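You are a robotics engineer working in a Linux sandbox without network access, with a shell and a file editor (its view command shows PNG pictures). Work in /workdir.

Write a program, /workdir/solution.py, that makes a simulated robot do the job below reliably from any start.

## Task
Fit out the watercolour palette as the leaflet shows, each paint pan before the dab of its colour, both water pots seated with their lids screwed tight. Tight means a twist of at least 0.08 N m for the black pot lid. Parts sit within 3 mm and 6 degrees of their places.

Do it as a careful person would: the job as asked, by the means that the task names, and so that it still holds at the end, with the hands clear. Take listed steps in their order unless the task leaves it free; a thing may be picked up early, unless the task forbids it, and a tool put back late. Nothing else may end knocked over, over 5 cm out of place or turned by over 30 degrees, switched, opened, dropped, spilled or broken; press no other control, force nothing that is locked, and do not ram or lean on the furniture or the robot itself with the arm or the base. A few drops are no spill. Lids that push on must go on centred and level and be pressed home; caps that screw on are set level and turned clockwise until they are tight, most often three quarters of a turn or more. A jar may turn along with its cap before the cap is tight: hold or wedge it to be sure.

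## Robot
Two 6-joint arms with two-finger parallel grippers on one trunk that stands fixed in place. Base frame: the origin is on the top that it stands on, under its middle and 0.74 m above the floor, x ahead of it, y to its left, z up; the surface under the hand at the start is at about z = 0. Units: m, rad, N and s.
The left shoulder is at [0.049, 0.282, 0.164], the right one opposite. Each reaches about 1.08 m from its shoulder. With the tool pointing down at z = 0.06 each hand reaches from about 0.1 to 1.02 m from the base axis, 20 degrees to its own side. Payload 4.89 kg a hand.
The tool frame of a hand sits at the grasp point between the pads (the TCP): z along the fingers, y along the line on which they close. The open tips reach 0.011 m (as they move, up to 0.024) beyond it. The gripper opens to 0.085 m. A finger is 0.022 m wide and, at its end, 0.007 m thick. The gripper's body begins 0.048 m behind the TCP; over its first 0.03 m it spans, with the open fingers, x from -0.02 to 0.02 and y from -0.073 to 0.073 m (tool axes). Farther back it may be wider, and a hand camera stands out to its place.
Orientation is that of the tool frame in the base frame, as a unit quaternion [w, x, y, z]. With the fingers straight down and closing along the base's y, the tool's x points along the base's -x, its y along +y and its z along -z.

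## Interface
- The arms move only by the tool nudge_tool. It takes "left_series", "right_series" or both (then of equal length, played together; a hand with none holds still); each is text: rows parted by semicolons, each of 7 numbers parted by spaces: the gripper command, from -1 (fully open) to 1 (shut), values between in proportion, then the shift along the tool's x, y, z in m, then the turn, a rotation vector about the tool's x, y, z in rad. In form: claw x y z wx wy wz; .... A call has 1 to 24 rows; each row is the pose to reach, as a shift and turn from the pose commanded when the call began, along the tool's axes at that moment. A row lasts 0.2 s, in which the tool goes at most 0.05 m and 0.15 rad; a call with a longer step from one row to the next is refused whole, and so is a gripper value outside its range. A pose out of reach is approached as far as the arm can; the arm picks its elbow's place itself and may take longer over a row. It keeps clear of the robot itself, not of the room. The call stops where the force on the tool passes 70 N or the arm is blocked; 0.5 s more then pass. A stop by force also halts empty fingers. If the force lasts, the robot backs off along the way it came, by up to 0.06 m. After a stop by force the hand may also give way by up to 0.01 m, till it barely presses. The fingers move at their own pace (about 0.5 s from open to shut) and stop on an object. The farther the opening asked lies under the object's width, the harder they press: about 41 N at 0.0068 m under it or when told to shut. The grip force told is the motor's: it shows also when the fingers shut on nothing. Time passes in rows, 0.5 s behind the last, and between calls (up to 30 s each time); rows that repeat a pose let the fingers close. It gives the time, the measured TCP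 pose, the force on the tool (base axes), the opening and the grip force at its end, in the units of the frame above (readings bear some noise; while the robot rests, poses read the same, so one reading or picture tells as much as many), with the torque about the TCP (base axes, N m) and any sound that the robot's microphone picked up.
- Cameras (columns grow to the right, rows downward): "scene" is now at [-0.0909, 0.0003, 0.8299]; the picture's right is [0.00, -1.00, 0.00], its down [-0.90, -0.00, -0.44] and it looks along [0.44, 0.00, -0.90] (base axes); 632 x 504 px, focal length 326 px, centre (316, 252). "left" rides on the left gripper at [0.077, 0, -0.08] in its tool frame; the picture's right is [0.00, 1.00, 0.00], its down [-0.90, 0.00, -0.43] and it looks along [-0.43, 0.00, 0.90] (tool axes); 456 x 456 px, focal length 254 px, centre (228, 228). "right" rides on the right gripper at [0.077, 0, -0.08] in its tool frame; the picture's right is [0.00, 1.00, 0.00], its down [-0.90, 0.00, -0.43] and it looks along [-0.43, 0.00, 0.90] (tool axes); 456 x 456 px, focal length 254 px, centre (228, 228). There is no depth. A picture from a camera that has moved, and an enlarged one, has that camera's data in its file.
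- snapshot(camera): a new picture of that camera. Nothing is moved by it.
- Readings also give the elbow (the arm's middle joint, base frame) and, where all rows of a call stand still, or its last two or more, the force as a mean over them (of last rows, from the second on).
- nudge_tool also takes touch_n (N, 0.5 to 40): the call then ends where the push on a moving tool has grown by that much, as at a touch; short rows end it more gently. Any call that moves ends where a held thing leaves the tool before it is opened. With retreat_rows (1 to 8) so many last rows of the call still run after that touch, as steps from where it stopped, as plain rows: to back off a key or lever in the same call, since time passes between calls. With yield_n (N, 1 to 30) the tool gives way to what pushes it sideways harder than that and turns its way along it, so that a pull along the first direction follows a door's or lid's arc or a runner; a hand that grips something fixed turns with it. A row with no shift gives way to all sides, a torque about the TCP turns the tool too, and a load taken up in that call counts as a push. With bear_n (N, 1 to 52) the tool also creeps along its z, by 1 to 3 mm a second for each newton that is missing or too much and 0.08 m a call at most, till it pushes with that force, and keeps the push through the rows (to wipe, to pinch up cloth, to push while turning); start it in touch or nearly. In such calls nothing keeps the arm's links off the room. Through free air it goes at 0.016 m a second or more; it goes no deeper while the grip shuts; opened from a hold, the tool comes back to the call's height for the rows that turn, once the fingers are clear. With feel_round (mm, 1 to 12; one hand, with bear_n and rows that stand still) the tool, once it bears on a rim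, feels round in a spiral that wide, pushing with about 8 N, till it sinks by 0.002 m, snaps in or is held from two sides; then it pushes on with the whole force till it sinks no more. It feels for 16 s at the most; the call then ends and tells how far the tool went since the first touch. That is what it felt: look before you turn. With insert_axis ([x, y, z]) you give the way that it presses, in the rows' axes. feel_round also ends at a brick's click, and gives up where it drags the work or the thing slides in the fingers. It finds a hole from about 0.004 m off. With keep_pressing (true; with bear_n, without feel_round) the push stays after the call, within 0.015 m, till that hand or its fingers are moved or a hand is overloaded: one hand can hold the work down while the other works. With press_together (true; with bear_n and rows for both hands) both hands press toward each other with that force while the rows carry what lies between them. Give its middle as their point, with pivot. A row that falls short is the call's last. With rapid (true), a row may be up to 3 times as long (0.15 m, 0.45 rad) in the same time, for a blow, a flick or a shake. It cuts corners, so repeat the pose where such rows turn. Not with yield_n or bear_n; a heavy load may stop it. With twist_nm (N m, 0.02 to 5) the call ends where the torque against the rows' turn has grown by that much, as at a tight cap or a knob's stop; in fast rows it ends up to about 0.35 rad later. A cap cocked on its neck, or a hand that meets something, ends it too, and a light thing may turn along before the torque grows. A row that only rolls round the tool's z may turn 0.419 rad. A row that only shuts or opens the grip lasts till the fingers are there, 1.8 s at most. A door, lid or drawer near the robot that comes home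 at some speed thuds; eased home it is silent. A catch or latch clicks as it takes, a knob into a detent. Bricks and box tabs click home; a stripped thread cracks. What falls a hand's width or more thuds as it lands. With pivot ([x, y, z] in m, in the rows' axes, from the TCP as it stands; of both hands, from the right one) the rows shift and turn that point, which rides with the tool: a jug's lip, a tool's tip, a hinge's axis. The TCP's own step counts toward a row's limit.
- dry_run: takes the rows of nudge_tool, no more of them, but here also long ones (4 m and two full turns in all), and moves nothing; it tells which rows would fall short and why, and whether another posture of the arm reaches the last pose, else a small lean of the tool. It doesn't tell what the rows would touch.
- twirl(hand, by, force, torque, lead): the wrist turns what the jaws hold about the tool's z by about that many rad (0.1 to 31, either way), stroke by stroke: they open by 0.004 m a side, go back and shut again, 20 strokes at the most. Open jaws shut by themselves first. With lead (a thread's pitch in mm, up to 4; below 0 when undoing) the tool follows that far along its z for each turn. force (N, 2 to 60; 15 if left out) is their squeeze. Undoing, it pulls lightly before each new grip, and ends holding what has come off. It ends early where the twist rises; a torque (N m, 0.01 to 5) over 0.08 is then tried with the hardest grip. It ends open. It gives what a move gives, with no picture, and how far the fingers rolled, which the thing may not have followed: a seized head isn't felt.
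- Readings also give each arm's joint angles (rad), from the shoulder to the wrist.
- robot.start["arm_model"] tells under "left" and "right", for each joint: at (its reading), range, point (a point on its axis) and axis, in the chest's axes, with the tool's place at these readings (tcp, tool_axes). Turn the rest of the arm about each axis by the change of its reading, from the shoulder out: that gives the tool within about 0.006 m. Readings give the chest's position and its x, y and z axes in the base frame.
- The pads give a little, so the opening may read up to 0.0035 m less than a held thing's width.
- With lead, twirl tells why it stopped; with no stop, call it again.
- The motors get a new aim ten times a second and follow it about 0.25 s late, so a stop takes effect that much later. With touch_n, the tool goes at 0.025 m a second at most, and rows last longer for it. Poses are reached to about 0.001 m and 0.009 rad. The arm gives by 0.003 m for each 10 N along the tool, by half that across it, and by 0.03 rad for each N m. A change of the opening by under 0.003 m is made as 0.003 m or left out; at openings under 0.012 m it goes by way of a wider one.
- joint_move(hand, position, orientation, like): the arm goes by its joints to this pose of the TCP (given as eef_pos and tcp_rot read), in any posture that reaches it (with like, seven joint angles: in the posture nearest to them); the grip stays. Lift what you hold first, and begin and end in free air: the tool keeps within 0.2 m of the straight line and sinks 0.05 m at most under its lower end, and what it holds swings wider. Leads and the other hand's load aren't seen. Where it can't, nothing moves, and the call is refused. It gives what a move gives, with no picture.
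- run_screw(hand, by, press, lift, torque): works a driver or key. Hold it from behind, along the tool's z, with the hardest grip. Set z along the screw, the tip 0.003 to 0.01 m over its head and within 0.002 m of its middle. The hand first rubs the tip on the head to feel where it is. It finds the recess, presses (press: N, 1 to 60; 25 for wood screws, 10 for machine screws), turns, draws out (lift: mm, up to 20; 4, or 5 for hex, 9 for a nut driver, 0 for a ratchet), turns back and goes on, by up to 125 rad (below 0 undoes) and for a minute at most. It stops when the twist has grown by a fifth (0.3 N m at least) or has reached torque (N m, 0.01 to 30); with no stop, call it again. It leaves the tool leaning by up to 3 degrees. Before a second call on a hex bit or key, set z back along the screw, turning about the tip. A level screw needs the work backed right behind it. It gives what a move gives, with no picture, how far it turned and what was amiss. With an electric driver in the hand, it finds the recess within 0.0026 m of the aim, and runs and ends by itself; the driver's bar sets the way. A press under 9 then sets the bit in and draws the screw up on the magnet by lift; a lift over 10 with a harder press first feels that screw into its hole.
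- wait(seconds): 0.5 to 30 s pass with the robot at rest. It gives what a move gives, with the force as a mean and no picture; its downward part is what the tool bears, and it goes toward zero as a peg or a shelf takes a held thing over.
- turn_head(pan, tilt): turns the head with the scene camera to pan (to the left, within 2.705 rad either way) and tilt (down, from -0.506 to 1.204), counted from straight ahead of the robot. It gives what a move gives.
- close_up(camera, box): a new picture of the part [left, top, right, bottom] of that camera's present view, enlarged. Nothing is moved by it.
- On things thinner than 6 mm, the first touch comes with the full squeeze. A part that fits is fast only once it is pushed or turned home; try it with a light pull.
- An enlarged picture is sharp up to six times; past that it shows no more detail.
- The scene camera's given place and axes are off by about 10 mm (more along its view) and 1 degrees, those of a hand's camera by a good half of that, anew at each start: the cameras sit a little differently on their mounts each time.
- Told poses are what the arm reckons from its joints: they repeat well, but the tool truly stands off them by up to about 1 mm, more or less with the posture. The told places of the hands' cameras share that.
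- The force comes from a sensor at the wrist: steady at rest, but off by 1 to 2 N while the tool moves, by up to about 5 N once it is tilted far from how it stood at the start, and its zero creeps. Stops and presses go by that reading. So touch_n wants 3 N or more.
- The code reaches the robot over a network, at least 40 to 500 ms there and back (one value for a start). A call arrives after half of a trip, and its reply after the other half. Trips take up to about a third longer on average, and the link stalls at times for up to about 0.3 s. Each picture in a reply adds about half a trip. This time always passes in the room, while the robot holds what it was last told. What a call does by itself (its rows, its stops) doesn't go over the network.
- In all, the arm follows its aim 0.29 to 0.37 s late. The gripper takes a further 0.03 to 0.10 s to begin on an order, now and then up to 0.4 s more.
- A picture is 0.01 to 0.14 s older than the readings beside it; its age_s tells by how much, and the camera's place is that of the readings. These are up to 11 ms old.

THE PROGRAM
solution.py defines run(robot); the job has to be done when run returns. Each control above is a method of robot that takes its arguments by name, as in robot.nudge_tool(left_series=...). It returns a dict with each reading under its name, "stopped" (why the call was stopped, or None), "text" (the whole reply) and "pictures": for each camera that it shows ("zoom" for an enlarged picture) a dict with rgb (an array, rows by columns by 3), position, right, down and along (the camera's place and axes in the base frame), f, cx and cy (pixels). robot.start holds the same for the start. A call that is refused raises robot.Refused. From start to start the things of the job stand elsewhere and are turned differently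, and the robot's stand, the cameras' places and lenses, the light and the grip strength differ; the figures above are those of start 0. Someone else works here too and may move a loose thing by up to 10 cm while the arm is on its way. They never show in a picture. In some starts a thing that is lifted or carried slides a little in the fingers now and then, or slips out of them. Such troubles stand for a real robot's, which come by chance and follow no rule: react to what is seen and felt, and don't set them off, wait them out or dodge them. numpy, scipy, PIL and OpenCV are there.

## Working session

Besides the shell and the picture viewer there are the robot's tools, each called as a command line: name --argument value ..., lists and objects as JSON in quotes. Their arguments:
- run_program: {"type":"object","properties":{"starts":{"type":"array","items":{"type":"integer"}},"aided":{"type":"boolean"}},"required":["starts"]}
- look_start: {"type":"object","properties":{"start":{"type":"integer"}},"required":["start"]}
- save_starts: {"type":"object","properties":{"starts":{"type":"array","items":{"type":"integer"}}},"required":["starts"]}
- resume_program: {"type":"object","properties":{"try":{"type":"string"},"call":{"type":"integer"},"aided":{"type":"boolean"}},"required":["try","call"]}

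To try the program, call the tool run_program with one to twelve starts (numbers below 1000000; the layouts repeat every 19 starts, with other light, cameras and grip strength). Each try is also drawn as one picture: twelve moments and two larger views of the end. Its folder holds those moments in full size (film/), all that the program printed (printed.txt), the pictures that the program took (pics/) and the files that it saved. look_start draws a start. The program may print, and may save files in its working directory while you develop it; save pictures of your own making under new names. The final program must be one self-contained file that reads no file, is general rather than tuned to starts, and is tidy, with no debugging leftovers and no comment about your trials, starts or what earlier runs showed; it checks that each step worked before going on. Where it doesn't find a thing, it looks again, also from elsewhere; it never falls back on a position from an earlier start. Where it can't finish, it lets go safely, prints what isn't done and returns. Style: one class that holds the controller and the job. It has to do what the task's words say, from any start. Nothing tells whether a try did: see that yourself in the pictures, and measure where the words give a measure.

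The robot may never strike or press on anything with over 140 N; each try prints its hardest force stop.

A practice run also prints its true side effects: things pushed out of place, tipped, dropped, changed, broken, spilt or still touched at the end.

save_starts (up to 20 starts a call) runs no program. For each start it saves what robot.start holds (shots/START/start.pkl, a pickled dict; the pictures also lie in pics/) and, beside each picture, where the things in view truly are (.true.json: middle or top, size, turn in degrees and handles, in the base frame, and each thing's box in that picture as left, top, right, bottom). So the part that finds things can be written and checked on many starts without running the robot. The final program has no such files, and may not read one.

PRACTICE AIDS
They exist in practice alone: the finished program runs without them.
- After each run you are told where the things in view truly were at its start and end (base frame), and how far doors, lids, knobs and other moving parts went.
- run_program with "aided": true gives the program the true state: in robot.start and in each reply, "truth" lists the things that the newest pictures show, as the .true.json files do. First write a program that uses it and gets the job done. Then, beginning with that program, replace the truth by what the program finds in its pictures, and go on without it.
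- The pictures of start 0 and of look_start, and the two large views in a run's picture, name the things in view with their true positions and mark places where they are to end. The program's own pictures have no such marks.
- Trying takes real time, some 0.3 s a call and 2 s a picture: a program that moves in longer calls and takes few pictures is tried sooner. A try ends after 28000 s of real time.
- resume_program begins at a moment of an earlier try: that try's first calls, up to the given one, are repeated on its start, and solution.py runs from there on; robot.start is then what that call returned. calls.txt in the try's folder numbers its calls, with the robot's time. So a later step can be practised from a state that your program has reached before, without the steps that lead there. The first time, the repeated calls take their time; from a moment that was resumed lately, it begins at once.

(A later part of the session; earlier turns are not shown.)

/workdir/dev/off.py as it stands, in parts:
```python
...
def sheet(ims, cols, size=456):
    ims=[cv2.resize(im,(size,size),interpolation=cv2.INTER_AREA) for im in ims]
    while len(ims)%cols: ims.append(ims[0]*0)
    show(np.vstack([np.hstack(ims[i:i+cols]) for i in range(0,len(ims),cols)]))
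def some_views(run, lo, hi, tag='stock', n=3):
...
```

```bash
cd /workdir; grep -n "INJECT" runs/032_start170/log.txt; awk '/water pot 1 try 1/{f=1} f' runs/032_start170/log.txt | grep -v "go FAILED\|  palette ag" | cut -c1-230 | head -120
```

```text
49:  292 #209 INJECT pan at [228.94 -10.16  86.66] row 13
88:  459 #336 INJECT pan at [279.47  59.72  85.33] row 12
135:  671 #489 INJECT lid at [153.6  -23.55  90.51] row 13
375: 2116 #1410 INJECT brush at [298.33  75.79  81.49] row 11
388: 2198 #1489 INJECT brush at [300.25 143.24  81.06] row 12
  584 #432 PLAN water pot 1 try 1 pot@[ 283 -178   28] tilt 0 right cost 0.99 w 0.036 lean 0/0 
  594 #438   again ag 0.81 d[ 0.21 -0.1  -0.2 ] r[-0.  -0.5  0.2]
  607 #446   held ag [0.57 0.57 0.47 0.56 0.53 0.54] d[-0.02 -0.04 -1.05] r[-0.1 -2.4  0. ]
  615 #451   push 1.9s d[-0.3  0.8 -7.4] r[0.3 0.  0. ] []
  617 #452   press d[-0.11  0.13  1.24] r[ 0.1 -0.3 -0. ] F [-0.6  2.2  2.4] calls 5
  621 #456   again ag 0.77 d[-0.14 -0.13 -0.22] r[ 0.6  0.3 -0.5]
  621 #457 PLAN water pot 2 try 1 pot@[ 426 -257   27] tilt 0 right cost 0.99 w 0.036 lean 0/0 
  628 #461   again ag 0.87 d[ 0.32 -0.    0.06] r[0.2 0.1 0.1]
  642 #469   held ag [0.6  0.6  0.6  0.56 0.56 0.55] d[ 0.   -0.08 -0.06] r[ 0.1 -2.2  0. ]
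  651 #474   push 1.9s d[ 0.1  0.  -0.1] r[-0.2 -0.  -0. ] []
  652 #475   press d[0.3  0.47 0.24] r[0.2 0.  0. ] F [-0.4  1.7  7.6] calls 5
  657 #479   again ag 0.79 d[-0.11 -0.15 -0.34] r[ 1.  -0.1  0. ]
  657 #480 PLAN lid of water pot 1 try 1 lid@[ 221 -191   16] tilt 1 right cost 0.57 w 0.037 lean 9/10 
  664 #484   again ag 0.95 d[ 0.72  0.24 -0.04] r[0.3 0.7 0. ]
  671 #489 INJECT lid at [153.6  -23.55  90.51] row 13
  677 #491   holds FAILED 0.037 0.0253 at [153.8 -23.7  90.6]
  694 #513 STOCK [ 0.15 -0.03  0.01] r0.13 views 3 cpu 2 gone [] new 1 ['lid@[157 -87   7] tilt 179 ag 0.95 ev 0.29'] missing {}
  694 #513 PLAN lid of water pot 1 try 2 lid@[157 -87   7] tilt 179 right cost 1.07 w 0.037 lean 21/20 STAGE [ 0.17 -0.14  0.01] tilt 180
  705 #517   again ag 0.92 d[ 0.42 -0.48 -0.01] r[-0.8  0.4 -0. ]
  717 #525   held ag [0.71 0.71 0.7  0.74 0.82 0.76] d[ 0.   -0.07 -0.55] r[-0. -1. -0.]
  724 #528   press d[-0.17  0.18  0.14] r[-0.1 -0.2 -0.1] F [ 0.  -0.1  1.2] calls 3
  728 #532   again ag 0.94 d[-0.46 -0.26 -0.  ] r[-0.3  0.2  0. ]
  728 #532 PLAN lid of water pot 1 try 3 lid@[ 165 -140    7] tilt 180 right cost 0.80 w 0.037 lean 20/20 STAGE [ 0.17 -0.14  0.01] tilt 180 cpu 5.4
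  737 #536   again ag 0.94 d[-0.2  -0.14  0.04] r[-0.4  0.2  0. ]
  749 #545   held ag [0.7  0.71 0.71 0.7  0.72 0.74] d[ 0.    0.13 -0.76] r[ 0.2 -1.6  0.1]
  756 #548   press d[-0.75 -0.3   0.93] r[ 0.4 -0.3  0.2] F [ 0.1 -0.4  0.6] calls 3
  761 #553   again ag 0.92 d[0.28 0.07 0.03] r[-0.4  0.3  0. ]
  761 #553 PLAN lid of water pot 1 try 4 lid@[ 165 -140    8] tilt 180 right cost 0.80 w 0.037 lean 20/20 STAGE [ 0.17 -0.14  0.01] tilt 180 cpu 5.6
  771 #557   again ag 0.94 d[ 0.   -0.13  0.01] r[-0.3  0.3 -0. ]
  781 #565   held ag [0.7  0.7  0.65 0.69 0.73 0.71] d[-0.   -0.06 -0.56] r[-0.1  0.1 -0. ]
  788 #568   press d[0.2  0.26 0.48] r[0.3 0.2 0.2] F [0.5 0.2 1.1] calls 3
  792 #572   again ag 0.92 d[-0.11 -0.28  0.01] r[-0.3  0.3  0. ]
  792 #572 PLAN lid of water pot 1 try 5 lid@[ 165 -140    8] tilt 180 right cost 0.80 w 0.037 lean 20/20 STAGE [ 0.17 -0.14  0.01] tilt 180 cpu 5.2
  801 #576   again ag 0.93 d[0.03 0.13 0.06] r[-0.3  0.2  0. ]
  811 #584   held ag [0.69 0.63 0.68 0.68 0.71 0.79] d[ 0.   -0.05  0.  ] r[-0.  -0.5 -0. ]
  818 #587   press d[0.5  0.5  0.27] r[ 0.  -0.3 -0.4] F [ 0.8 -0.2  1.4] calls 3
  822 #591   again ag 0.90 d[-0.13 -0.2  -0.04] r[-0.2  0.2 -0. ]
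  822 #591 PLAN lid of water pot 1 try 6 lid@[ 166 -140    7] tilt 180 right cost 0.80 w 0.037 lean 20/20 STAGE [ 0.17 -0.14  0.01] tilt 180 cpu 5.1
  831 #595   again ag 0.92 d[-0.33 -0.02  0.06] r[-0.4  0.3  0. ]
  842 #603   held ag [0.64 0.65 0.64 0.66 0.86 0.73] d[-2.   -0.05  1.68] r[ 0.  -7.7  0. ]
  842 #603 PLAN lid of water pot 1 try 7 lid@[ 166 -140    8] tilt 179 right cost 0.23 w 0.037 lean 28/28 STAGE [ 0.17 -0.14  0.01] tilt 180
  846 #607   held ag [0.76 0.76 0.82 0.74 0.74 0.79] d[-0.    0.01 -0.05] r[ 0.  -1.2  0. ]
  853 #610   press d[-0.38 -0.35 -0.4 ] r[-0.3  0.2 -0.4] F [-0.3 -0.1  0.1] calls 3
  858 #615   again ag 0.97 d[-0.75 -0.54  0.  ] r[ 0.  0. -0.]
  858 #615 PLAN lid of water pot 1 try 8 lid@[ 164 -141    8] tilt 180 right cost 0.66 w 0.037 lean 10/10 STAGE [ 0.17 -0.14  0.01] tilt 180 cpu 5.3
  868 #619   again ag 0.90 d[0.11 0.21 0.02] r[-0.3  0.3  0. ]
  878 #627   held ag [0.74 0.74 0.71 0.74 0.74 0.53] d[ 0.01 -0.05 -0.42] r[-0.   0.8 -0. ]
  885 #630   press d[ 0.46 -0.05  0.26] r[0.1 0.  0. ] F [0.1 0.  1.1] calls 3
  889 #634   again ag 0.91 d[-0.12  0.11  0.06] r[-0.2  0.3 -0. ]
  889 #634 PLAN lid of water pot 1 try 9 lid@[ 166 -140    8] tilt 180 right cost 0.66 w 0.037 lean 10/10 STAGE [ 0.17 -0.14  0.01] tilt 180 cpu 5.6
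  899 #638   again ag 0.95 d[-0.25 -0.24  0.09] r[-0.3  0.4  0. ]
  909 #646   held ag [0.76 0.76 0.75 0.76 0.76 0.75] d[ 0.01 -0.01  0.12] r[0.1 0.8 0. ]
  916 #649   press d[0.12 0.26 0.82] r[ 0.1 -0.2 -0.1] F [-0.1  0.2  1.8] calls 3
  921 #653   again ag 0.87 d[-0.14 -0.1   0.12] r[-0.3  0.1  0. ]
  921 #653 PLAN lid of water pot 1 try 10 lid@[ 165 -140    8] tilt 180 right cost 0.66 w 0.037 lean 10/10 STAGE [ 0.17 -0.14  0.01] tilt 180 cpu 5.9
  930 #657   again ag 0.92 d[-0.04  0.37  0.07] r[-0.2  0.3 -0. ]
  941 #665   held ag [0.72 0.71 0.72 0.72 0.51 0.58] d[ 0.01 -0.06 -0.14] r[ 0.1 -0.   0. ]
  947 #668   press d[0.14 0.14 0.2 ] r[ 0.  -0.1 -0.2] F [0.4 0.6 1.5] calls 3
  952 #672   again ag 0.92 d[-0.5  -0.3   0.06] r[-0.3  0.3  0. ]
  952 #672 PLAN lid of water pot 1 try 11 lid@[ 165 -140    8] tilt 180 right cost 0.66 w 0.037 lean 10/10 STAGE [ 0.17 -0.14  0.01] tilt 180 cpu 5.3
  961 #676   again ag 0.92 d[-0.24  0.27  0.11] r[-0.2  0.3 -0. ]
  971 #684   held ag [0.77 0.72 0.71 0.74 0.76 0.73] d[-0.01  0.11 -1.32] r[0.2 0.2 0. ]
  978 #687   press d[0.39 0.3  1.83] r[-0.1 -0.1 -0.3] F [0.1 0.  1.7] calls 3
  982 #691   again ag 0.90 d[0.48 0.3  0.04] r[-0.2  0.3 -0. ]
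  982 #691 PLAN lid of water pot 1 try 12 lid@[ 166 -139    8] tilt 180 right cost 0.66 w 0.037 lean 10/10 STAGE [ 0.17 -0.14  0.01] tilt 180 cpu 6.1
  992 #695   again ag 0.90 d[0.27 0.06 0.05] r[-0.2  0.2  0. ]
 1002 #703   held ag [0.75 0.75 0.66 0.76 0.53 0.76] d[ 0.01 -0.14 -0.64] r[0.  0.3 0. ]
 1009 #706   press d[-0.08 -0.08  0.14] r[0.3 0.1 0.1] F [0.1 0.7 2.2] calls 3
 1014 #710   again ag 0.93 d[ 0.02 -0.25  0.08] r[-0.3  0.3  0. ]
 1014 #710 PLAN lid of water pot 1 try 13 lid@[ 165 -140    8] tilt 180 right cost 0.66 w 0.037 lean 10/10 STAGE [ 0.17 -0.14  0.01] tilt 180 cpu 5.7
 1023 #714   again ag 0.92 d[-0.2   0.08  0.07] r[-0.2  0.3 -0. ]
 1033 #722   held ag [0.72 0.72 0.67 0.72 0.57 0.54] d[ 0.   -0.08 -0.12] r[-0.   0.1 -0. ]
 1040 #725   press d[ 0.41 -0.35  0.76] r[ 0.1  0.4 -0.4] F [0.2 1.  2. ] calls 3
 1045 #729   again ag 0.92 d[-0.31  0.15  0.05] r[-0.3  0.3 -0. ]
 1045 #729 PLAN lid of water pot 1 try 14 lid@[ 165 -140    8] tilt 180 right cost 0.66 w 0.037 lean 10/10 STAGE [ 0.17 -0.14  0.01] tilt 180 cpu 5.7
 1054 #733   again ag 0.91 d[ 0.15 -0.06  0.05] r[-0.3  0.2  0. ]
 1064 #741   held ag [0.76 0.76 0.7  0.78 0.78 0.71] d[-0.   -0.07 -0.69] r[-0.1  0.7 -0. ]
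 1071 #744   press d[0.09 0.45 1.03] r[ 0.1 -0.2  0.1] F [ 0.  -0.1  1.7] calls 3
 1076 #748   again ag 0.91 d[0.25 0.11 0.12] r[-0.1  0.2  0. ]
 1076 #748 PLAN lid of water pot 1 try 15 lid@[ 166 -139    8] tilt 180 right cost 0.66 w 0.037 lean 10/10 STAGE [ 0.17 -0.14  0.01] tilt 180 cpu 5.5
 1085 #752   again ag 0.92 d[-0.32  0.03  0.09] r[-0.2  0.3  0. ]
 1095 #760   held ag [0.75 0.75 0.68 0.73 0.56 0.73] d[ 0.   -0.09 -0.17] r[-0.1  0.4 -0. ]
 1102 #763   press d[-0.13 -0.    0.57] r[-0.2  0.3  0.1] F [-0.3  0.3  2.2] calls 3
 1106 #767   again ag 0.91 d[-0.03 -0.31  0.08] r[-0.3  0.3 -0. ]
 1106 #767 PLAN lid of water pot 1 try 16 lid@[ 165 -140    8] tilt 180 right cost 0.66 w 0.037 lean 10/10 STAGE [ 0.17 -0.14  0.01] tilt 180 cpu 5.8
 1116 #771   again ag 0.91 d[-0.04  0.01  0.06] r[-0.2  0.2  0. ]
 1126 #779   held ag [0.77 0.77 0.7  0.77 0.56 0.77] d[ 0.01 -0.09 -0.71] r[-0.  0. -0.]
 1133 #782   press d[-0.34 -0.31  0.75] r[0.1 0.  0.1] F [0.4 0.6 1.4] calls 3
 1137 #786   again ag 0.90 d[-0.11 -0.08  0.05] r[-0.2  0.3  0. ]
 1137 #786 PLAN lid of water pot 1 try 17 lid@[ 165 -140    8] tilt 180 right cost 0.66 w 0.037 lean 10/10 STAGE [ 0.17 -0.14  0.01] tilt 180 cpu 4.9
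 1146 #790   again ag 0.92 d[-0.03 -0.01  0.12] r[-0.2  0.3 -0. ]
 1156 #798   held ag [0.75 0.71 0.7  0.73 0.54 0.74] d[ 0.01 -0.02  0.2 ] r[-0.   0.1 -0. ]
 1162 #801   press d[-0.29 -0.35  0.04] r[ 0.  -0.   0.2] F [-0.6  0.5  1. ] calls 3
 1167 #805   again ag 0.92 d[-0.32 -0.54  0.1 ] r[-0.3  0.4 -0. ]
 1167 #805 PLAN lid of water pot 1 try 18 lid@[ 165 -141    8] tilt 180 right cost 0.66 w 0.037 lean 10/10 STAGE [ 0.17 -0.14  0.01] tilt 180 cpu 5.0
 1176 #809   again ag 0.92 d[0.22 0.14 0.1 ] r[-0.2  0.2  0. ]
 1186 #817   held ag [0.73 0.75 0.68 0.74 0.75 0.74] d[ 0.01 -0.08  0.29] r[ 0.  -0.4  0. ]
 1193 #820   press d[0.41 0.38 0.33] r[ 0.1 -0.1  0.2] F [0.4 0.1 0.9] calls 3
 1199 #825   again ag 0.92 d[-0.3  -0.29  0.04] r[-0.4  0.3 -0. ]
 1199 #825 PLAN lid of water pot 1 try 19 lid@[ 166 -140    8] tilt 179 right cost 0.80 w 0.037 lean 21/20 STAGE [ 0.17 -0.14  0.01] tilt 180 cpu 4.7
 1207 #829   again ag 0.92 d[-0.17 -0.01  0.09] r[-0.4  0.2  0. ]
 1218 #837   held ag [0.69 0.66 0.68 0.69 0.71 0.85] d[ 0.    0.28 -0.85] r[ 0.2 -1.5  0.1]
 1224 #840   press d[-0.02  0.04  1.41] r[ 0.2 -0.2  0.2] F [0.6 0.9 1.4] calls 3
 1229 #844   again ag 0.92 d[0.32 0.18 0.03] r[-0.4  0.3  0. ]
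 1229 #844 PLAN lid of water pot 1 try 20 lid@[ 166 -140    8] tilt 179 right cost 0.80 w 0.037 lean 21/20 STAGE [ 0.17 -0.14  0.01] tilt 180 cpu 5.1
 1238 #848   again ag 0.92 d[-0.03 -0.24  0.04] r[-0.4  0.2  0. ]
 1248 #856   held ag [0.67 0.67 0.67 0.69 0.79 0.74] d[-0.   -0.06 -0.31] r[-0.1 -0.4 -0. ]
 1254 #859   press d[0.52 0.59 0.55] r[-0.1 -0.2  0.2] F [0.  0.3 0.9] calls 3
 1259 #863   again ag 0.92 d[-0.42  0.05  0.05] r[-0.3  0.3 -0. ]
 1259 #863 PLAN lid of water pot 1 try 21 lid@[ 166 -139    8] tilt 180 right cost 0.66 w 0.037 lean 10/10 STAGE [ 0.17 -0.14  0.01] tilt 180 cpu 5.4
 1268 #867   again ag 0.93 d[ 0.09 -0.32  0.09] r[-0.3  0.3 -0. ]
 1278 #875   held ag [0.76 0.76 0.76 0.77 0.75 0.77] d[-0.   -0.06 -0.82] r[-0.   0.6 -0. ]
 1285 #878   press d[0.28 0.75 1.08] r[ 0.2 -0.   0. ] F [-0.3  0.6  2.3] calls 3
 1291 #883   again ag 0.91 d[-0.16 -0.22  0.03] r[-0.3  0.2 -0. ]
 1291 #883 PLAN lid of water pot 1 try 22 lid@[ 166 -139    8] tilt 180 right cost 0.80 w 0.037 lean 20/20 STAGE [ 0.17 -0.14  0.01] tilt 180 cpu 4.9
 1300 #887   again ag 0.93 d[ 0.04 -0.1   0.05] r[-0.5  0.3  0. ]
 1310 #895   held ag [0.65 0.66 0.7  0.63 0.72 0.65] d[ 0.    0.18 -1.8 ] r[ 0.2 -2.5  0.1]
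 1317 #898   press d[0.09 0.69 1.22] r[-0.1 -0.1  0.2] F [ 0.  -0.2  0.3] calls 3
 1322 #902   again ag 0.93 d[ 0.29 -0.09  0.04] r[-0.3  0.3 -0. ]
 1322 #902 PLAN lid of water pot 1 try 23 lid@[ 166 -139    8] tilt 180 right cost 0.80 w 0.037 lean 20/20 STAGE [ 0.17 -0.14  0.01] tilt 180 cpu 5.3
```

```bash
cd /workdir; grep -n "INJECT" runs/032_start174/log.txt; awk '/lid of water pot 1 try 1 /{f=1} f' runs/032_start174/log.txt | grep -v "go FAILED\|  palette ag" | cut -c1-210 | awk 'NR<34 || /brush/' | head -75; echo ======; awk '/lid of water pot 2 try 1 /{f=1} f' runs/032_start177/log.txt | grep -v "go FAILED\|  palette ag" | cut -c1-210 | head -40
```

```text
74:  449 #277 INJECT pan at [343.43 371.59  89.37] row 10
138:  766 #475 INJECT lid at [245.7  -78.09  89.96] row 8
145:  811 #508 INJECT lid at [ 266.13 -152.06   99.21] row 2
382: 2769 #1419 INJECT brush at [367.25 -40.86  82.4 ] row 8
389: 2815 #1452 INJECT brush at [ 335.92 -112.45   96.26] row 1
442: 3196 #1767 INJECT dish at [ 486.59 -395.24   88.21] row 2
459: 3281 #1824 INJECT dish at [ 348.66 -292.08   88.31] row 6
  752 #466 PLAN lid of water pot 1 try 1 lid@[ 261 -185   13] tilt 25 right cost 0.59 w 0.037 lean 15/10 
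  758 #470   again ag 0.88 d[-0.08 -0.61  0.23] r[ 0.5 -0.9  0.4]
  766 #475 INJECT lid at [245.7  -78.09  89.96] row 8
  772 #477   holds FAILED 0.037 0.0252 at [242.9 -54.4  90.4]
  792 #499 STOCK [ 0.25 -0.05  0.01] r0.13 views 3 cpu 2 gone [] new 1 ['lid@[ 253 -155    7] tilt 177 ag 0.90 ev 0.25'] missing {}
  792 #499 PLAN lid of water pot 1 try 2 lid@[ 253 -155    7] tilt 177 right cost 3.16 w 0.037 lean 58/33 STAGE [ 0.2  -0.06  0.02] tilt 90
  803 #503   again ag 0.90 d[-0.19  0.19  0.  ] r[-0.  -0.2  0. ]
  811 #508 INJECT lid at [ 266.13 -152.06   99.21] row 2
  816 #510   holds FAILED 0.037 0.0248 at [ 250.7 -134.8   98.8]
  836 #532 STOCK [ 0.24 -0.13  0.01] r0.13 views 3 cpu 1 gone [] new 1 ['lid@[ 257 -168    7] tilt 179 ag 0.90 ev 0.26'] missing {}
  836 #532 PLAN lid of water pot 1 try 3 lid@[ 257 -168    7] tilt 179 right cost 0.53 w 0.037 lean 1/0 STAGE [ 0.35 -0.23  0.02] tilt 180 cpu 7.6
  854 #536   again ag 0.88 d[-0.25 -0.25  0.15] r[0.4 0.1 0. ]
  868 #544   held ag [0.76 0.8  0.8  0.79 0.8  0.81] d[-0.    0.34  0.73] r[ 0.1 -2.5  0. ]
  876 #547   press d[ 0.19 -0.26 -1.12] r[ 0.  -0.3  0.2] F [ 0.3 -0.6  1. ] calls 3
  881 #551   again ag 0.92 d[-1.09 -0.1   0.15] r[ 0.2 -0.5 -0. ]
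  881 #551 PLAN lid of water pot 1 try 4 lid@[ 347 -231   17] tilt 179 right cost 0.52 w 0.037 lean 1/0 STAGE [ 0.35 -0.23  0.02] tilt 180 cpu 16.4
  902 #555   again ag 0.92 d[-0.08  0.11  0.08] r[ 0.1 -0.8 -0. ]
  913 #563   held ag [0.78 0.8  0.71 0.79 0.77 0.77] d[-0.01  0.47  0.7 ] r[ 0.2 -0.3 -0. ]
  920 #566   press d[-0.26 -0.35 -0.11] r[ 0.1 -0.2 -0.2] F [ 0.1 -0.6  1.6] calls 3
  925 #570   again ag 0.92 d[0.47 0.05 0.11] r[ 0.2 -0.7 -0. ]
  925 #570 PLAN lid of water pot 1 try 5 lid@[ 348 -231   17] tilt 179 right cost 0.52 w 0.037 lean 1/0 STAGE [ 0.35 -0.23  0.02] tilt 180 cpu 16.0
  946 #574   again ag 0.91 d[-0.05 -0.02  0.1 ] r[ 0.1 -0.6 -0. ]
  958 #582   held ag [0.78 0.78 0.76 0.76 0.77 0.76] d[-0.01  0.44  0.43] r[ 0.1 -0.1 -0. ]
  965 #585   press d[-0.09  0.04 -0.24] r[0.2 0.  0.2] F [0.  0.  1.5] calls 3
  970 #589   again ag 0.92 d[-0.24 -0.09  0.12] r[ 0.4 -0.6 -0. ]
  970 #589 PLAN lid of water pot 1 try 6 lid@[ 348 -231   17] tilt 179 right cost 0.52 w 0.037 lean 1/0 STAGE [ 0.35 -0.23  0.02] tilt 180 cpu 15.0
  989 #593   again ag 0.92 d[-0.19 -0.26  0.08] r[ 0.1 -0.6 -0. ]
 1001 #601   held ag [0.74 0.78 0.75 0.72 0.8  0.75] d[0.01 0.38 1.29] r[-0.2  1.8 -0. ]
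 1008 #604   press d[ 0.61  0.24 -0.58] r[ 0.1  0.  -0.2] F [ 0.2 -0.3  1.1] calls 3
 1013 #608   again ag 0.92 d[-0.54 -0.12  0.09] r[ 0.1 -0.6 -0. ]
 1013 #608 PLAN lid of water pot 1 try 7 lid@[ 348 -231   17] tilt 179 right cost 0.52 w 0.037 lean 1/0 STAGE [ 0.35 -0.23  0.02] tilt 180 cpu 17.4
 1035 #612   again ag 0.93 d[ 0.09 -0.17  0.06] r[-0.1 -0.8 -0. ]
 1046 #620   held ag [0.7  0.77 0.7  0.71 0.77 0.77] d[-0.01  0.44  1.1 ] r[ 0.1 -0.2 -0. ]
 2754 #1410 PLAN red brush try 1 brush@[ 213 -310   23] tilt 0 right cost 0.13 w 0.012 lean 14/14 
 2769 #1419 INJECT brush at [367.25 -40.86  82.4 ] row 8
 2797 #1443 STOCK [0.4  0.03 0.01] r0.19 views 3 cpu 1 gone [] new 1 ['brush@[ 336 -111   20] tilt 15 ag 0.92 ev 0.28'] missing {}
 2797 #1443 PLAN red brush try 2 brush@[ 336 -111   20] tilt 15 right cost 0.05 w 0.012 lean 5/10 
 2815 #1452 INJECT brush at [ 335.92 -112.45   96.26] row 1
 2842 #1477 STOCK [ 0.35 -0.09  0.01] r0.19 views 3 cpu 2 gone [] new 0 [] missing {'brush': np.int64(1)}
 2866 #1498 STOCK [ 0.35 -0.09  0.01] r0.20 views 3 cpu 2 gone [] new 0 [] missing {'brush': np.int64(1)}
 2892 #1521 STOCK [0.35 0.29 0.01] r0.22 views 3 cpu 1 gone [] new 0 [] missing {'brush': np.int64(1)}
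 2921 #1545 STOCK [ 0.33 -0.32  0.01] r0.22 views 3 cpu 1 gone [] new 0 [] missing {'brush': np.int64(1)}
 2947 #1566 STOCK [0.36 0.02 0.01] r0.20 views 3 cpu 2 gone [] new 0 [] missing {'brush': np.int64(1)}
 2975 #1589 STOCK [0.22 0.5  0.01] r0.20 views 3 cpu 1 gone [] new 0 [] missing {'brush': np.int64(1)}
 2998 #1610 STOCK [0.22 0.2  0.01] r0.20 views 3 cpu 1 gone [] new 0 [] missing {'brush': np.int64(1)}
 3025 #1633 STOCK [ 0.22 -0.2   0.01] r0.20 views 3 cpu 2 gone [] new 0 [] missing {'brush': np.int64(1)}
 3049 #1654 STOCK [ 0.22 -0.5   0.01] r0.20 views 3 cpu 1 gone [] new 0 [] missing {'brush': np.int64(1)}
 3074 #1677 STOCK [0.48 0.5  0.01] r0.20 views 3 cpu 1 gone [] new 0 [] missing {'brush': np.int64(1)}
 3099 #1699 STOCK [0.48 0.2  0.01] r0.20 views 3 cpu 1 gone [] new 0 [] missing {'brush': np.int64(1)}
 3128 #1723 STOCK [ 0.48 -0.2   0.01] r0.20 views 3 cpu 2 gone [] new 0 [] missing {'brush': np.int64(1)}
 3145 #1737 STOCK [ 0.48 -0.5   0.01] r0.20 views 2 cpu 1 gone [] new 0 [] missing {'brush': np.int64(1)}
 3145 #1737 PLAN blue brush try 1 brush@[ 262 -325   23] tilt 1 right cost 0.13 w 0.012 lean 14/14 
 3741 #2064 STOCK [ 0.35 -0.23  0.01] r0.13 views 3 cpu 2 gone [] new 1 ['lid@[ 349 -230   16] tilt 177 ag 0.89 ev 0.27'] missing {'brush': np.int64(1)}
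 3847 #2125 STOCK [ 0.2  -0.06  0.01] r0.13 views 3 cpu 2 gone [] new 0 [] missing {'brush': np.int64(1)}
 3874 #2146 STOCK [ 0.2  -0.06  0.01] r0.13 views 3 cpu 1 gone [] new 0 [] missing {'brush': np.int64(1)}
 3901 #2167 STOCK [ 0.2  -0.06  0.01] r0.13 views 3 cpu 2 gone [] new 0 [] missing {'brush': np.int64(1)}
 3929 #2188 STOCK [ 0.2  -0.06  0.01] r0.13 views 3 cpu 1 gone [] new 0 [] missing {'brush': np.int64(1)}
======
  848 #589 PLAN lid of water pot 2 try 1 lid@[ 356 -292   16] tilt 1 right cost 0.52 w 0.037 lean 1/0 
  852 #593   again ag 0.92 d[-0.73  0.65  0.43] r[ 0.  -1.1 -0. ]
  859 #598 INJECT lid at [303.15 -84.94  90.81] row 5
  863 #600   holds FAILED 0.037 0.0254 at [302.8 -84.9  90.9]
  878 #622 STOCK [ 0.3  -0.08  0.01] r0.13 views 3 cpu 3 gone [] new 1 ['lid@[ 318 -140   22] tilt 161 ag 0.93 ev 0.28'] missing {}
  878 #622 PLAN lid of water pot 2 try 2 lid@[ 318 -140   22] tilt 161 right cost 3.69 w 0.037 lean 30/61 STAGE [0.3  0.18 0.02] tilt 90 cpu 1.0
  890 #627   again ag 0.93 d[-0.35  0.41 -0.16] r[-0.5 -1.4 -0.5]
  905 #636   held ag [0.6  0.74 0.76 0.62 0.73 0.74] d[-0.   -0.12 -2.17] r[-0.3  2.5  0.2]
  912 #639   press d[-0.15  0.54  0.76] r[-0.  -0.1 -0.1] F [-0.7  0.4  0.3] calls 3
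  917 #644   again ag 0.89 d[-0.36 -1.38  0.04] r[-0.4  0.  -1.5]
  917 #644 PLAN lid of water pot 2 try 3 lid@[302 184  18] tilt 90 NONE cpu 3.2
  941 #667 STOCK [0.3  0.18 0.01] r0.13 views 3 cpu 1 gone [] new 0 [] missing {}
  941 #667 PLAN lid of water pot 2 try 6 lid@[301 183  18] tilt 89 NONE cpu 3.3
  963 #689 STOCK [0.3  0.18 0.01] r0.13 views 3 cpu 1 gone [] new 0 [] missing {}
  963 #689 PLAN lid of water pot 2 try 9 lid@[300 183  18] tilt 89 NONE cpu 3.1
  983 #710 STOCK [0.3  0.18 0.01] r0.13 views 3 cpu 1 gone [] new 0 [] missing {}
  983 #710 PLAN lid of water pot 2 try 12 lid@[301 183  19] tilt 90 NONE cpu 3.6
 1005 #732 STOCK [0.3  0.18 0.01] r0.13 views 3 cpu 1 gone [] new 0 [] missing {}
 1005 #732 PLAN lid of water pot 2 try 15 lid@[301 183  19] tilt 90 NONE cpu 3.5
 1026 #753 STOCK [0.3  0.18 0.01] r0.13 views 3 cpu 1 gone [] new 0 [] missing {}
 1026 #753 PLAN lid of water pot 2 try 18 lid@[300 183  18] tilt 89 NONE cpu 3.4
 1047 #774 STOCK [0.3  0.18 0.01] r0.13 views 3 cpu 1 gone [] new 0 [] missing {}
 1047 #774 PLAN lid of water pot 2 try 21 lid@[301 183  18] tilt 89 NONE cpu 3.1
 1067 #795 STOCK [0.3  0.18 0.01] r0.13 views 3 cpu 1 gone [] new 0 [] missing {}
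 1067 #795 PLAN lid of water pot 2 try 24 lid@[301 183  19] tilt 90 NONE cpu 3.5
 1088 #816 STOCK [0.3  0.18 0.01] r0.13 views 3 cpu 1 gone [] new 0 [] missing {}
 1088 #816 PLAN red brush try 1 brush@[ 204 -263   23] tilt 0 right cost 0.06 w 0.012 lean 10/10 
 1099 #822   again ag 0.98 d[ 0.47  0.14 -0.25] r[-0.6  0.   0. ]
 1106 #827 INJECT brush at [248.16  98.66  78.72] row 9
 1111 #829   holds FAILED 0.012 0.0 at [248.8  98.7  79.4]
 1132 #853 STOCK [0.25 0.1  0.01] r0.19 views 3 cpu 1 gone [] new 1 ['brush@[248  96  34] tilt 0 ag 0.94 ev 0.38'] missing {}
 1132 #853 PLAN blue brush try 1 brush@[ 253 -279   23] tilt 0 right cost 0.07 w 0.012 lean 10/10 
 1144 #859   again ag 0.98 d[ 1.36  0.42 -0.29] r[-0.9  0.   0.4]
 1151 #864 INJECT brush at [214.27  78.15  79.08] row 8
 1155 #866   holds FAILED 0.012 0.0 at [210.8  98.8  78.4]
 1179 #892 STOCK [0.21 0.1  0.01] r0.19 views 3 cpu 1 gone [] new 1 ['brush@[215  32  29] tilt 8 ag 0.96 ev 0.39'] missing {}
 1179 #892 PLAN blue brush try 2 brush@[215  32  29] tilt 8 right cost 0.02 w 0.012 lean 8/0 
 1191 #898   again ag 0.99 d[ 1.76  0.06 -0.13] r[-0.6 -0.  -0.1]
 1201 #906   held ag [0.76 0.76 0.69 0.82 0.83 0.88] d[-0.01 -0.38 -0.83] r[-0.   0.2 -0.1]
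 1207 #910   press d[0.06 0.15 0.73] r[-0.1 -0.2  0.1] F [0.2 0.8 1.2] calls 3
```

```bash
cd /workdir; export OMP_NUM_THREADS=1 OPENBLAS_NUM_THREADS=1; ls -d runs/02[0-4]*; for r in runs/02[0-4]*; do echo == $r; grep -h "lid" $r/log.txt 2>/dev/null | grep "STAGE\|STOCK" | grep -v "new [5-9]\|new 1[0-9]" | cut -c1-200 | head -14; done; echo; grep -H "lid.*STAGE.*tilt 90" runs/0[23]*/log.txt | cut -c1-190 | head -30; python - <<'E'
exec(open('/workdir/dev/off.py').read())
job, vs = some_views('runs/032_start174', 1452, 1e9)
job2, v2 = some_views('runs/032_start177', 640, 1e9, 'again', 1); job2, v3 = some_views('runs/032_start177', 644, 1e9)
sheet([np.clip(v.image,0,255).astype(np.uint8) for v in vs+v2+v3[:2]],3,600)
E
```

```text
runs/020_start108
runs/021_start108
runs/022_start108
runs/023_start108
runs/024_start108
== runs/020_start108
  829 #84 STOCK [0.35 0.29 0.01] r0.22 views 3 cpu 11 gone [] new 0 [] missing {'pan': 12, 'pot': 2, 'lid': 1}
  852 #105 STOCK [0.35 0.29 0.01] r0.20 views 3 cpu 13 gone [] new 1 ['pan@[478 115  10] tilt 86 ag 0.68 ev 0.14'] missing {'pan': 11, 'pot': 2, 'lid': 1}
  877 #127 STOCK [0.35 0.29 0.01] r0.22 views 3 cpu 23 gone [] new 2 ['pot@[379  90  30] tilt 1 ag 0.87 ev 0.24', 'lid@[309  93  26] tilt 7 ag 0.66 ev 0.11'] missing {'pan': 11, 'pot': 1}
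 6658 #5953 STOCK [0.31 0.1  0.01] r0.13 views 3 cpu 3 gone [] new 1 ['lid@[307  93  40] tilt 13 ag 0.69 ev 0.13'] missing {}
 6683 #5970 PLAN lid of water pot 2 try 5 lid@[308  93  40] tilt 14 right cost 0.00 w 0.037 lean 14/0 STAGE [0.19 0.11 0.01] tilt 0
 6717 #6009 STOCK [0.19 0.11 0.01] r0.13 views 3 cpu 3 gone [] new 0 [] missing {'lid': 1}
 6732 #6031 STOCK [0.19 0.11 0.01] r0.20 views 3 cpu 12 gone ['pot@[384  89  30] tilt 0'] new 0 [] missing {'pot': 1, 'lid': 1}
 6756 #6052 STOCK [0.35 0.29 0.01] r0.22 views 3 cpu 11 gone [] new 0 [] missing {'pot': 1, 'lid': 1}
 6784 #6076 STOCK [ 0.33 -0.34  0.01] r0.22 views 3 cpu 12 gone [] new 0 [] missing {'pot': 1, 'lid': 1}
 6808 #6097 STOCK [ 0.38 -0.02  0.01] r0.20 views 3 cpu 13 gone ['pan@[478 114  11] tilt 85'] new 2 ['pan@[313  20  23] tilt 1 ag 0.95 ev 0.33', 'pot@[384  91  33] tilt 85 ag 0.80 ev 0.15'] missing {'
 6835 #6120 STOCK [0.22 0.5  0.01] r0.20 views 3 cpu 6 gone [] new 0 [] missing {'lid': 1}
 6854 #6141 STOCK [0.22 0.2  0.01] r0.20 views 3 cpu 5 gone [] new 0 [] missing {'lid': 1}
 6874 #6164 STOCK [ 0.22 -0.2   0.01] r0.20 views 3 cpu 6 gone [] new 0 [] missing {'lid': 1}
 6890 #6185 STOCK [ 0.22 -0.5   0.01] r0.20 views 3 cpu 5 gone [] new 0 [] missing {'lid': 1}
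== runs/021_start108
  828 #86 STOCK [0.35 0.29 0.01] r0.22 views 3 cpu 1 gone [] new 1 ['lid@[309  92  45] tilt 0 ag 0.94 ev 0.17'] missing {}
  837 #92 PLAN lid of water pot 2 try 2 lid@[ 326 -237   17] tilt 174 right cost 2.25 w 0.037 lean 52/40 STAGE [ 0.35 -0.25  0.03] tilt 90
  852 #104 PLAN lid of water pot 2 try 3 lid@[ 326 -238   17] tilt 174 right cost 0.29 w 0.037 lean 32/31 STAGE [ 0.35 -0.25  0.02] tilt 180
  857 #108 PLAN lid of water pot 2 try 4 lid@[ 326 -238   17] tilt 174 right cost 1.17 w 0.037 lean 45/46 STAGE [ 0.35 -0.25  0.03] tilt 90
  883 #140 STOCK [ 0.35 -0.25  0.01] r0.13 views 3 cpu 1 gone [] new 1 ['lid@[ 380 -263   13] tilt 175 ag 0.85 ev 0.24'] missing {}
  883 #140 PLAN lid of water pot 2 try 5 lid@[ 380 -263   13] tilt 175 right cost 0.81 w 0.037 lean 5/10 STAGE [ 0.38 -0.26  0.02] tilt 180 cpu 1.5
  909 #160 PLAN lid of water pot 2 try 6 lid@[ 379 -261   17] tilt 180 right cost 3.37 w 0.037 lean 60/50 STAGE [ 0.38 -0.26  0.03] tilt 72
  953 #203 STOCK [ 0.38 -0.26  0.01] r0.13 views 3 cpu 1 gone [] new 1 ['lid@[ 352 -275   16] tilt 177 ag 0.89 ev 0.27'] missing {}
  953 #203 PLAN lid of water pot 2 try 7 lid@[ 352 -275   16] tilt 177 right cost 3.20 w 0.037 lean 62/48 STAGE [ 0.36 -0.27  0.03] tilt 72
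  991 #243 STOCK [ 0.36 -0.27  0.01] r0.13 views 3 cpu 2 gone [] new 1 ['lid@[ 387 -287   16] tilt 177 ag 0.90 ev 0.26'] missing {}
  991 #243 PLAN lid of water pot 2 try 8 lid@[ 387 -287   16] tilt 177 right cost 3.34 w 0.037 lean 59/50 STAGE [ 0.39 -0.29  0.03] tilt 72
 1034 #283 STOCK [ 0.39 -0.29  0.01] r0.13 views 3 cpu 2 gone [] new 1 ['lid@[ 361 -272   16] tilt 178 ag 0.92 ev 0.29'] missing {}
 1034 #283 PLAN lid of water pot 2 try 9 lid@[ 361 -272   16] tilt 178 right cost 2.75 w 0.037 lean 69/41 STAGE [ 0.36 -0.27  0.03] tilt 72
 1062 #302 PLAN lid of water pot 2 try 10 lid@[ 371 -257   28] tilt 71 right cost 1.11 w 0.037 lean 42/30 STAGE [ 0.37 -0.26  0.02] tilt 0
== runs/022_start108
  823 #84 STOCK [0.35 0.29 0.01] r0.22 views 3 cpu 1 gone [] new 1 ['lid@[309  93  45] tilt 1 ag 0.94 ev 0.15'] missing {}
  823 #84 PLAN lid of water pot 2 try 1 lid@[ 326 -238   16] tilt 179 right cost 4.56 w 0.037 lean 69/60 STAGE [ 0.35 -0.25  0.05] tilt 50
  865 #127 STOCK [ 0.35 -0.25  0.01] r0.13 views 3 cpu 1 gone [] new 1 ['lid@[ 380 -269   16] tilt 177 ag 0.92 ev 0.29'] missing {}
  865 #127 PLAN lid of water pot 2 try 2 lid@[ 380 -269   16] tilt 177 right cost 0.52 w 0.037 lean 3/0 STAGE [ 0.38 -0.27  0.02] tilt 180 cpu 2.8
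  890 #146 PLAN lid of water pot 2 try 3 lid@[ 381 -271   17] tilt 179 right cost 4.01 w 0.037 lean 69/62 STAGE [ 0.38 -0.27  0.05] tilt 50
  932 #188 STOCK [ 0.38 -0.27  0.01] r0.13 views 3 cpu 1 gone [] new 1 ['lid@[ 353 -255   16] tilt 179 ag 0.92 ev 0.29'] missing {}
  932 #188 PLAN lid of water pot 2 try 4 lid@[ 353 -255   16] tilt 179 right cost 0.52 w 0.037 lean 1/0 STAGE [ 0.35 -0.26  0.02] tilt 180 cpu 2.8
  959 #207 PLAN lid of water pot 2 try 5 lid@[ 350 -261   17] tilt 179 right cost 4.46 w 0.037 lean 69/62 STAGE [ 0.36 -0.33  0.05] tilt 50
== runs/023_start108
  818 #83 STOCK [0.35 0.29 0.01] r0.22 views 3 cpu 1 gone [] new 1 ['lid@[309  93  45] tilt 1 ag 0.93 ev 0.16'] missing {}
  818 #83 PLAN lid of water pot 2 try 1 lid@[ 327 -238   16] tilt 179 right cost 2.32 w 0.037 lean 49/40 STAGE [0.47 0.13 0.02] tilt 90
  839 #97 PLAN lid of water pot 2 try 2 lid@[ 326 -238   16] tilt 179 right cost 0.45 w 0.037 lean 37/38 STAGE [ 0.35 -0.25  0.02] tilt 180
  855 #108 PLAN lid of water pot 2 try 3 lid@[ 352 -252   16] tilt 180 right cost 2.13 w 0.037 lean 60/30 STAGE [ 0.26 -0.06  0.02] tilt 90
== runs/024_start108
  823 #86 STOCK [0.35 0.29 0.01] r0.22 views 3 cpu 1 gone [] new 1 ['lid@[309  92  45] tilt 0 ag 0.96 ev 0.16'] missing {}
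  823 #86 PLAN lid of water pot 2 try 1 lid@[ 326 -238   16] tilt 179 right cost 2.32 w 0.037 lean 49/40 STAGE [0.47 0.13 0.02] tilt 90
  873 #130 PLAN lid of water pot 2 try 5 lid@[459 133  19] tilt 89 right cost 1.27 w 0.037 lean 9/48 STAGE [0.46 0.21 0.02] tilt 32 cpu 1.0
  883 #136 PLAN lid of water pot 2 try 6 lid@[460 136  19] tilt 91 right cost 1.93 w 0.037 lean 41/50 STAGE [0.46 0.21 0.02] tilt 0
  891 #141 PLAN lid of water pot 2 try 7 lid@[461 135  19] tilt 90 right cost 1.00 w 0.037 lean 31/30 STAGE [0.46 0.21 0.02] tilt 32 cpu 1.1

runs/021_start108/log.txt:  837 #92 PLAN lid of water pot 2 try 2 lid@[ 326 -237   17] tilt 174 right cost 2.25 w 0.037 lean 52/40 STAGE [ 0.35 -0.25  0.03] tilt 90
runs/021_start108/log.txt:  857 #108 PLAN lid of water pot 2 try 4 lid@[ 326 -238   17] tilt 174 right cost 1.17 w 0.037 lean 45/46 STAGE [ 0.35 -0.25  0.03] tilt 90
runs/021_start108/log.txt: 1126 #371 PLAN lid of water pot 2 try 13 lid@[ 396 -235   14] tilt 162 right cost 2.10 w 0.037 lean 23/50 STAGE [ 0.4  -0.26  0.03] tilt 90
runs/021_start108/log.txt: 1356 #553 PLAN lid of water pot 2 try 1 lid@[377 211  16] tilt 177 right cost 1.96 w 0.037 lean 38/50 STAGE [0.38 0.22 0.03] tilt 90
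runs/023_start108/log.txt:  818 #83 PLAN lid of water pot 2 try 1 lid@[ 327 -238   16] tilt 179 right cost 2.32 w 0.037 lean 49/40 STAGE [0.47 0.13 0.02] tilt 90
runs/023_start108/log.txt:  855 #108 PLAN lid of water pot 2 try 3 lid@[ 352 -252   16] tilt 180 right cost 2.13 w 0.037 lean 60/30 STAGE [ 0.26 -0.06  0.02] tilt 90
runs/024_start108/log.txt:  823 #86 PLAN lid of water pot 2 try 1 lid@[ 326 -238   16] tilt 179 right cost 2.32 w 0.037 lean 49/40 STAGE [0.47 0.13 0.02] tilt 90
runs/031_start163/log.txt: 1024 #684 PLAN lid of water pot 1 try 3 lid@[ 396 -246   17] tilt 179 right cost 2.27 w 0.037 lean 60/30 STAGE [ 0.34 -0.18  0.02] tilt 90
runs/031_start166/log.txt:  888 #633 PLAN lid of water pot 1 try 8 lid@[ 359 -253   17] tilt 179 right cost 2.19 w 0.037 lean 60/33 STAGE [ 0.15 -0.09  0.02] tilt 90 cpu 1.0
runs/032_start171/log.txt:  802 #703 PLAN lid of water pot 2 try 2 lid@[227 -54  28] tilt 179 right cost 2.21 w 0.037 lean 49/40 STAGE [ 0.15 -0.12  0.02] tilt 90
runs/032_start171/log.txt:  830 #736 PLAN lid of water pot 2 try 3 lid@[233 -63  28] tilt 178 right cost 2.23 w 0.037 lean 50/40 STAGE [ 0.15 -0.12  0.02] tilt 90
runs/032_start171/log.txt:  864 #759 PLAN lid of water pot 2 try 5 lid@[ 373 -234   17] tilt 180 right cost 2.19 w 0.037 lean 60/33 STAGE [ 0.14 -0.08  0.02] tilt 90
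runs/032_start174/log.txt:  792 #499 PLAN lid of water pot 1 try 2 lid@[ 253 -155    7] tilt 177 right cost 3.16 w 0.037 lean 58/33 STAGE [ 0.2  -0.06  0.02] tilt 90
runs/032_start174/log.txt: 3788 #2083 PLAN lid of water pot 1 try 11 lid@[ 347 -231   17] tilt 179 right cost 2.89 w 0.037 lean 60/33 STAGE [ 0.2  -0.06  0.02] tilt 90
runs/032_start177/log.txt:  878 #622 PLAN lid of water pot 2 try 2 lid@[ 318 -140   22] tilt 161 right cost 3.69 w 0.037 lean 30/61 STAGE [0.3  0.18 0.02] tilt 90 cpu 1.0
```

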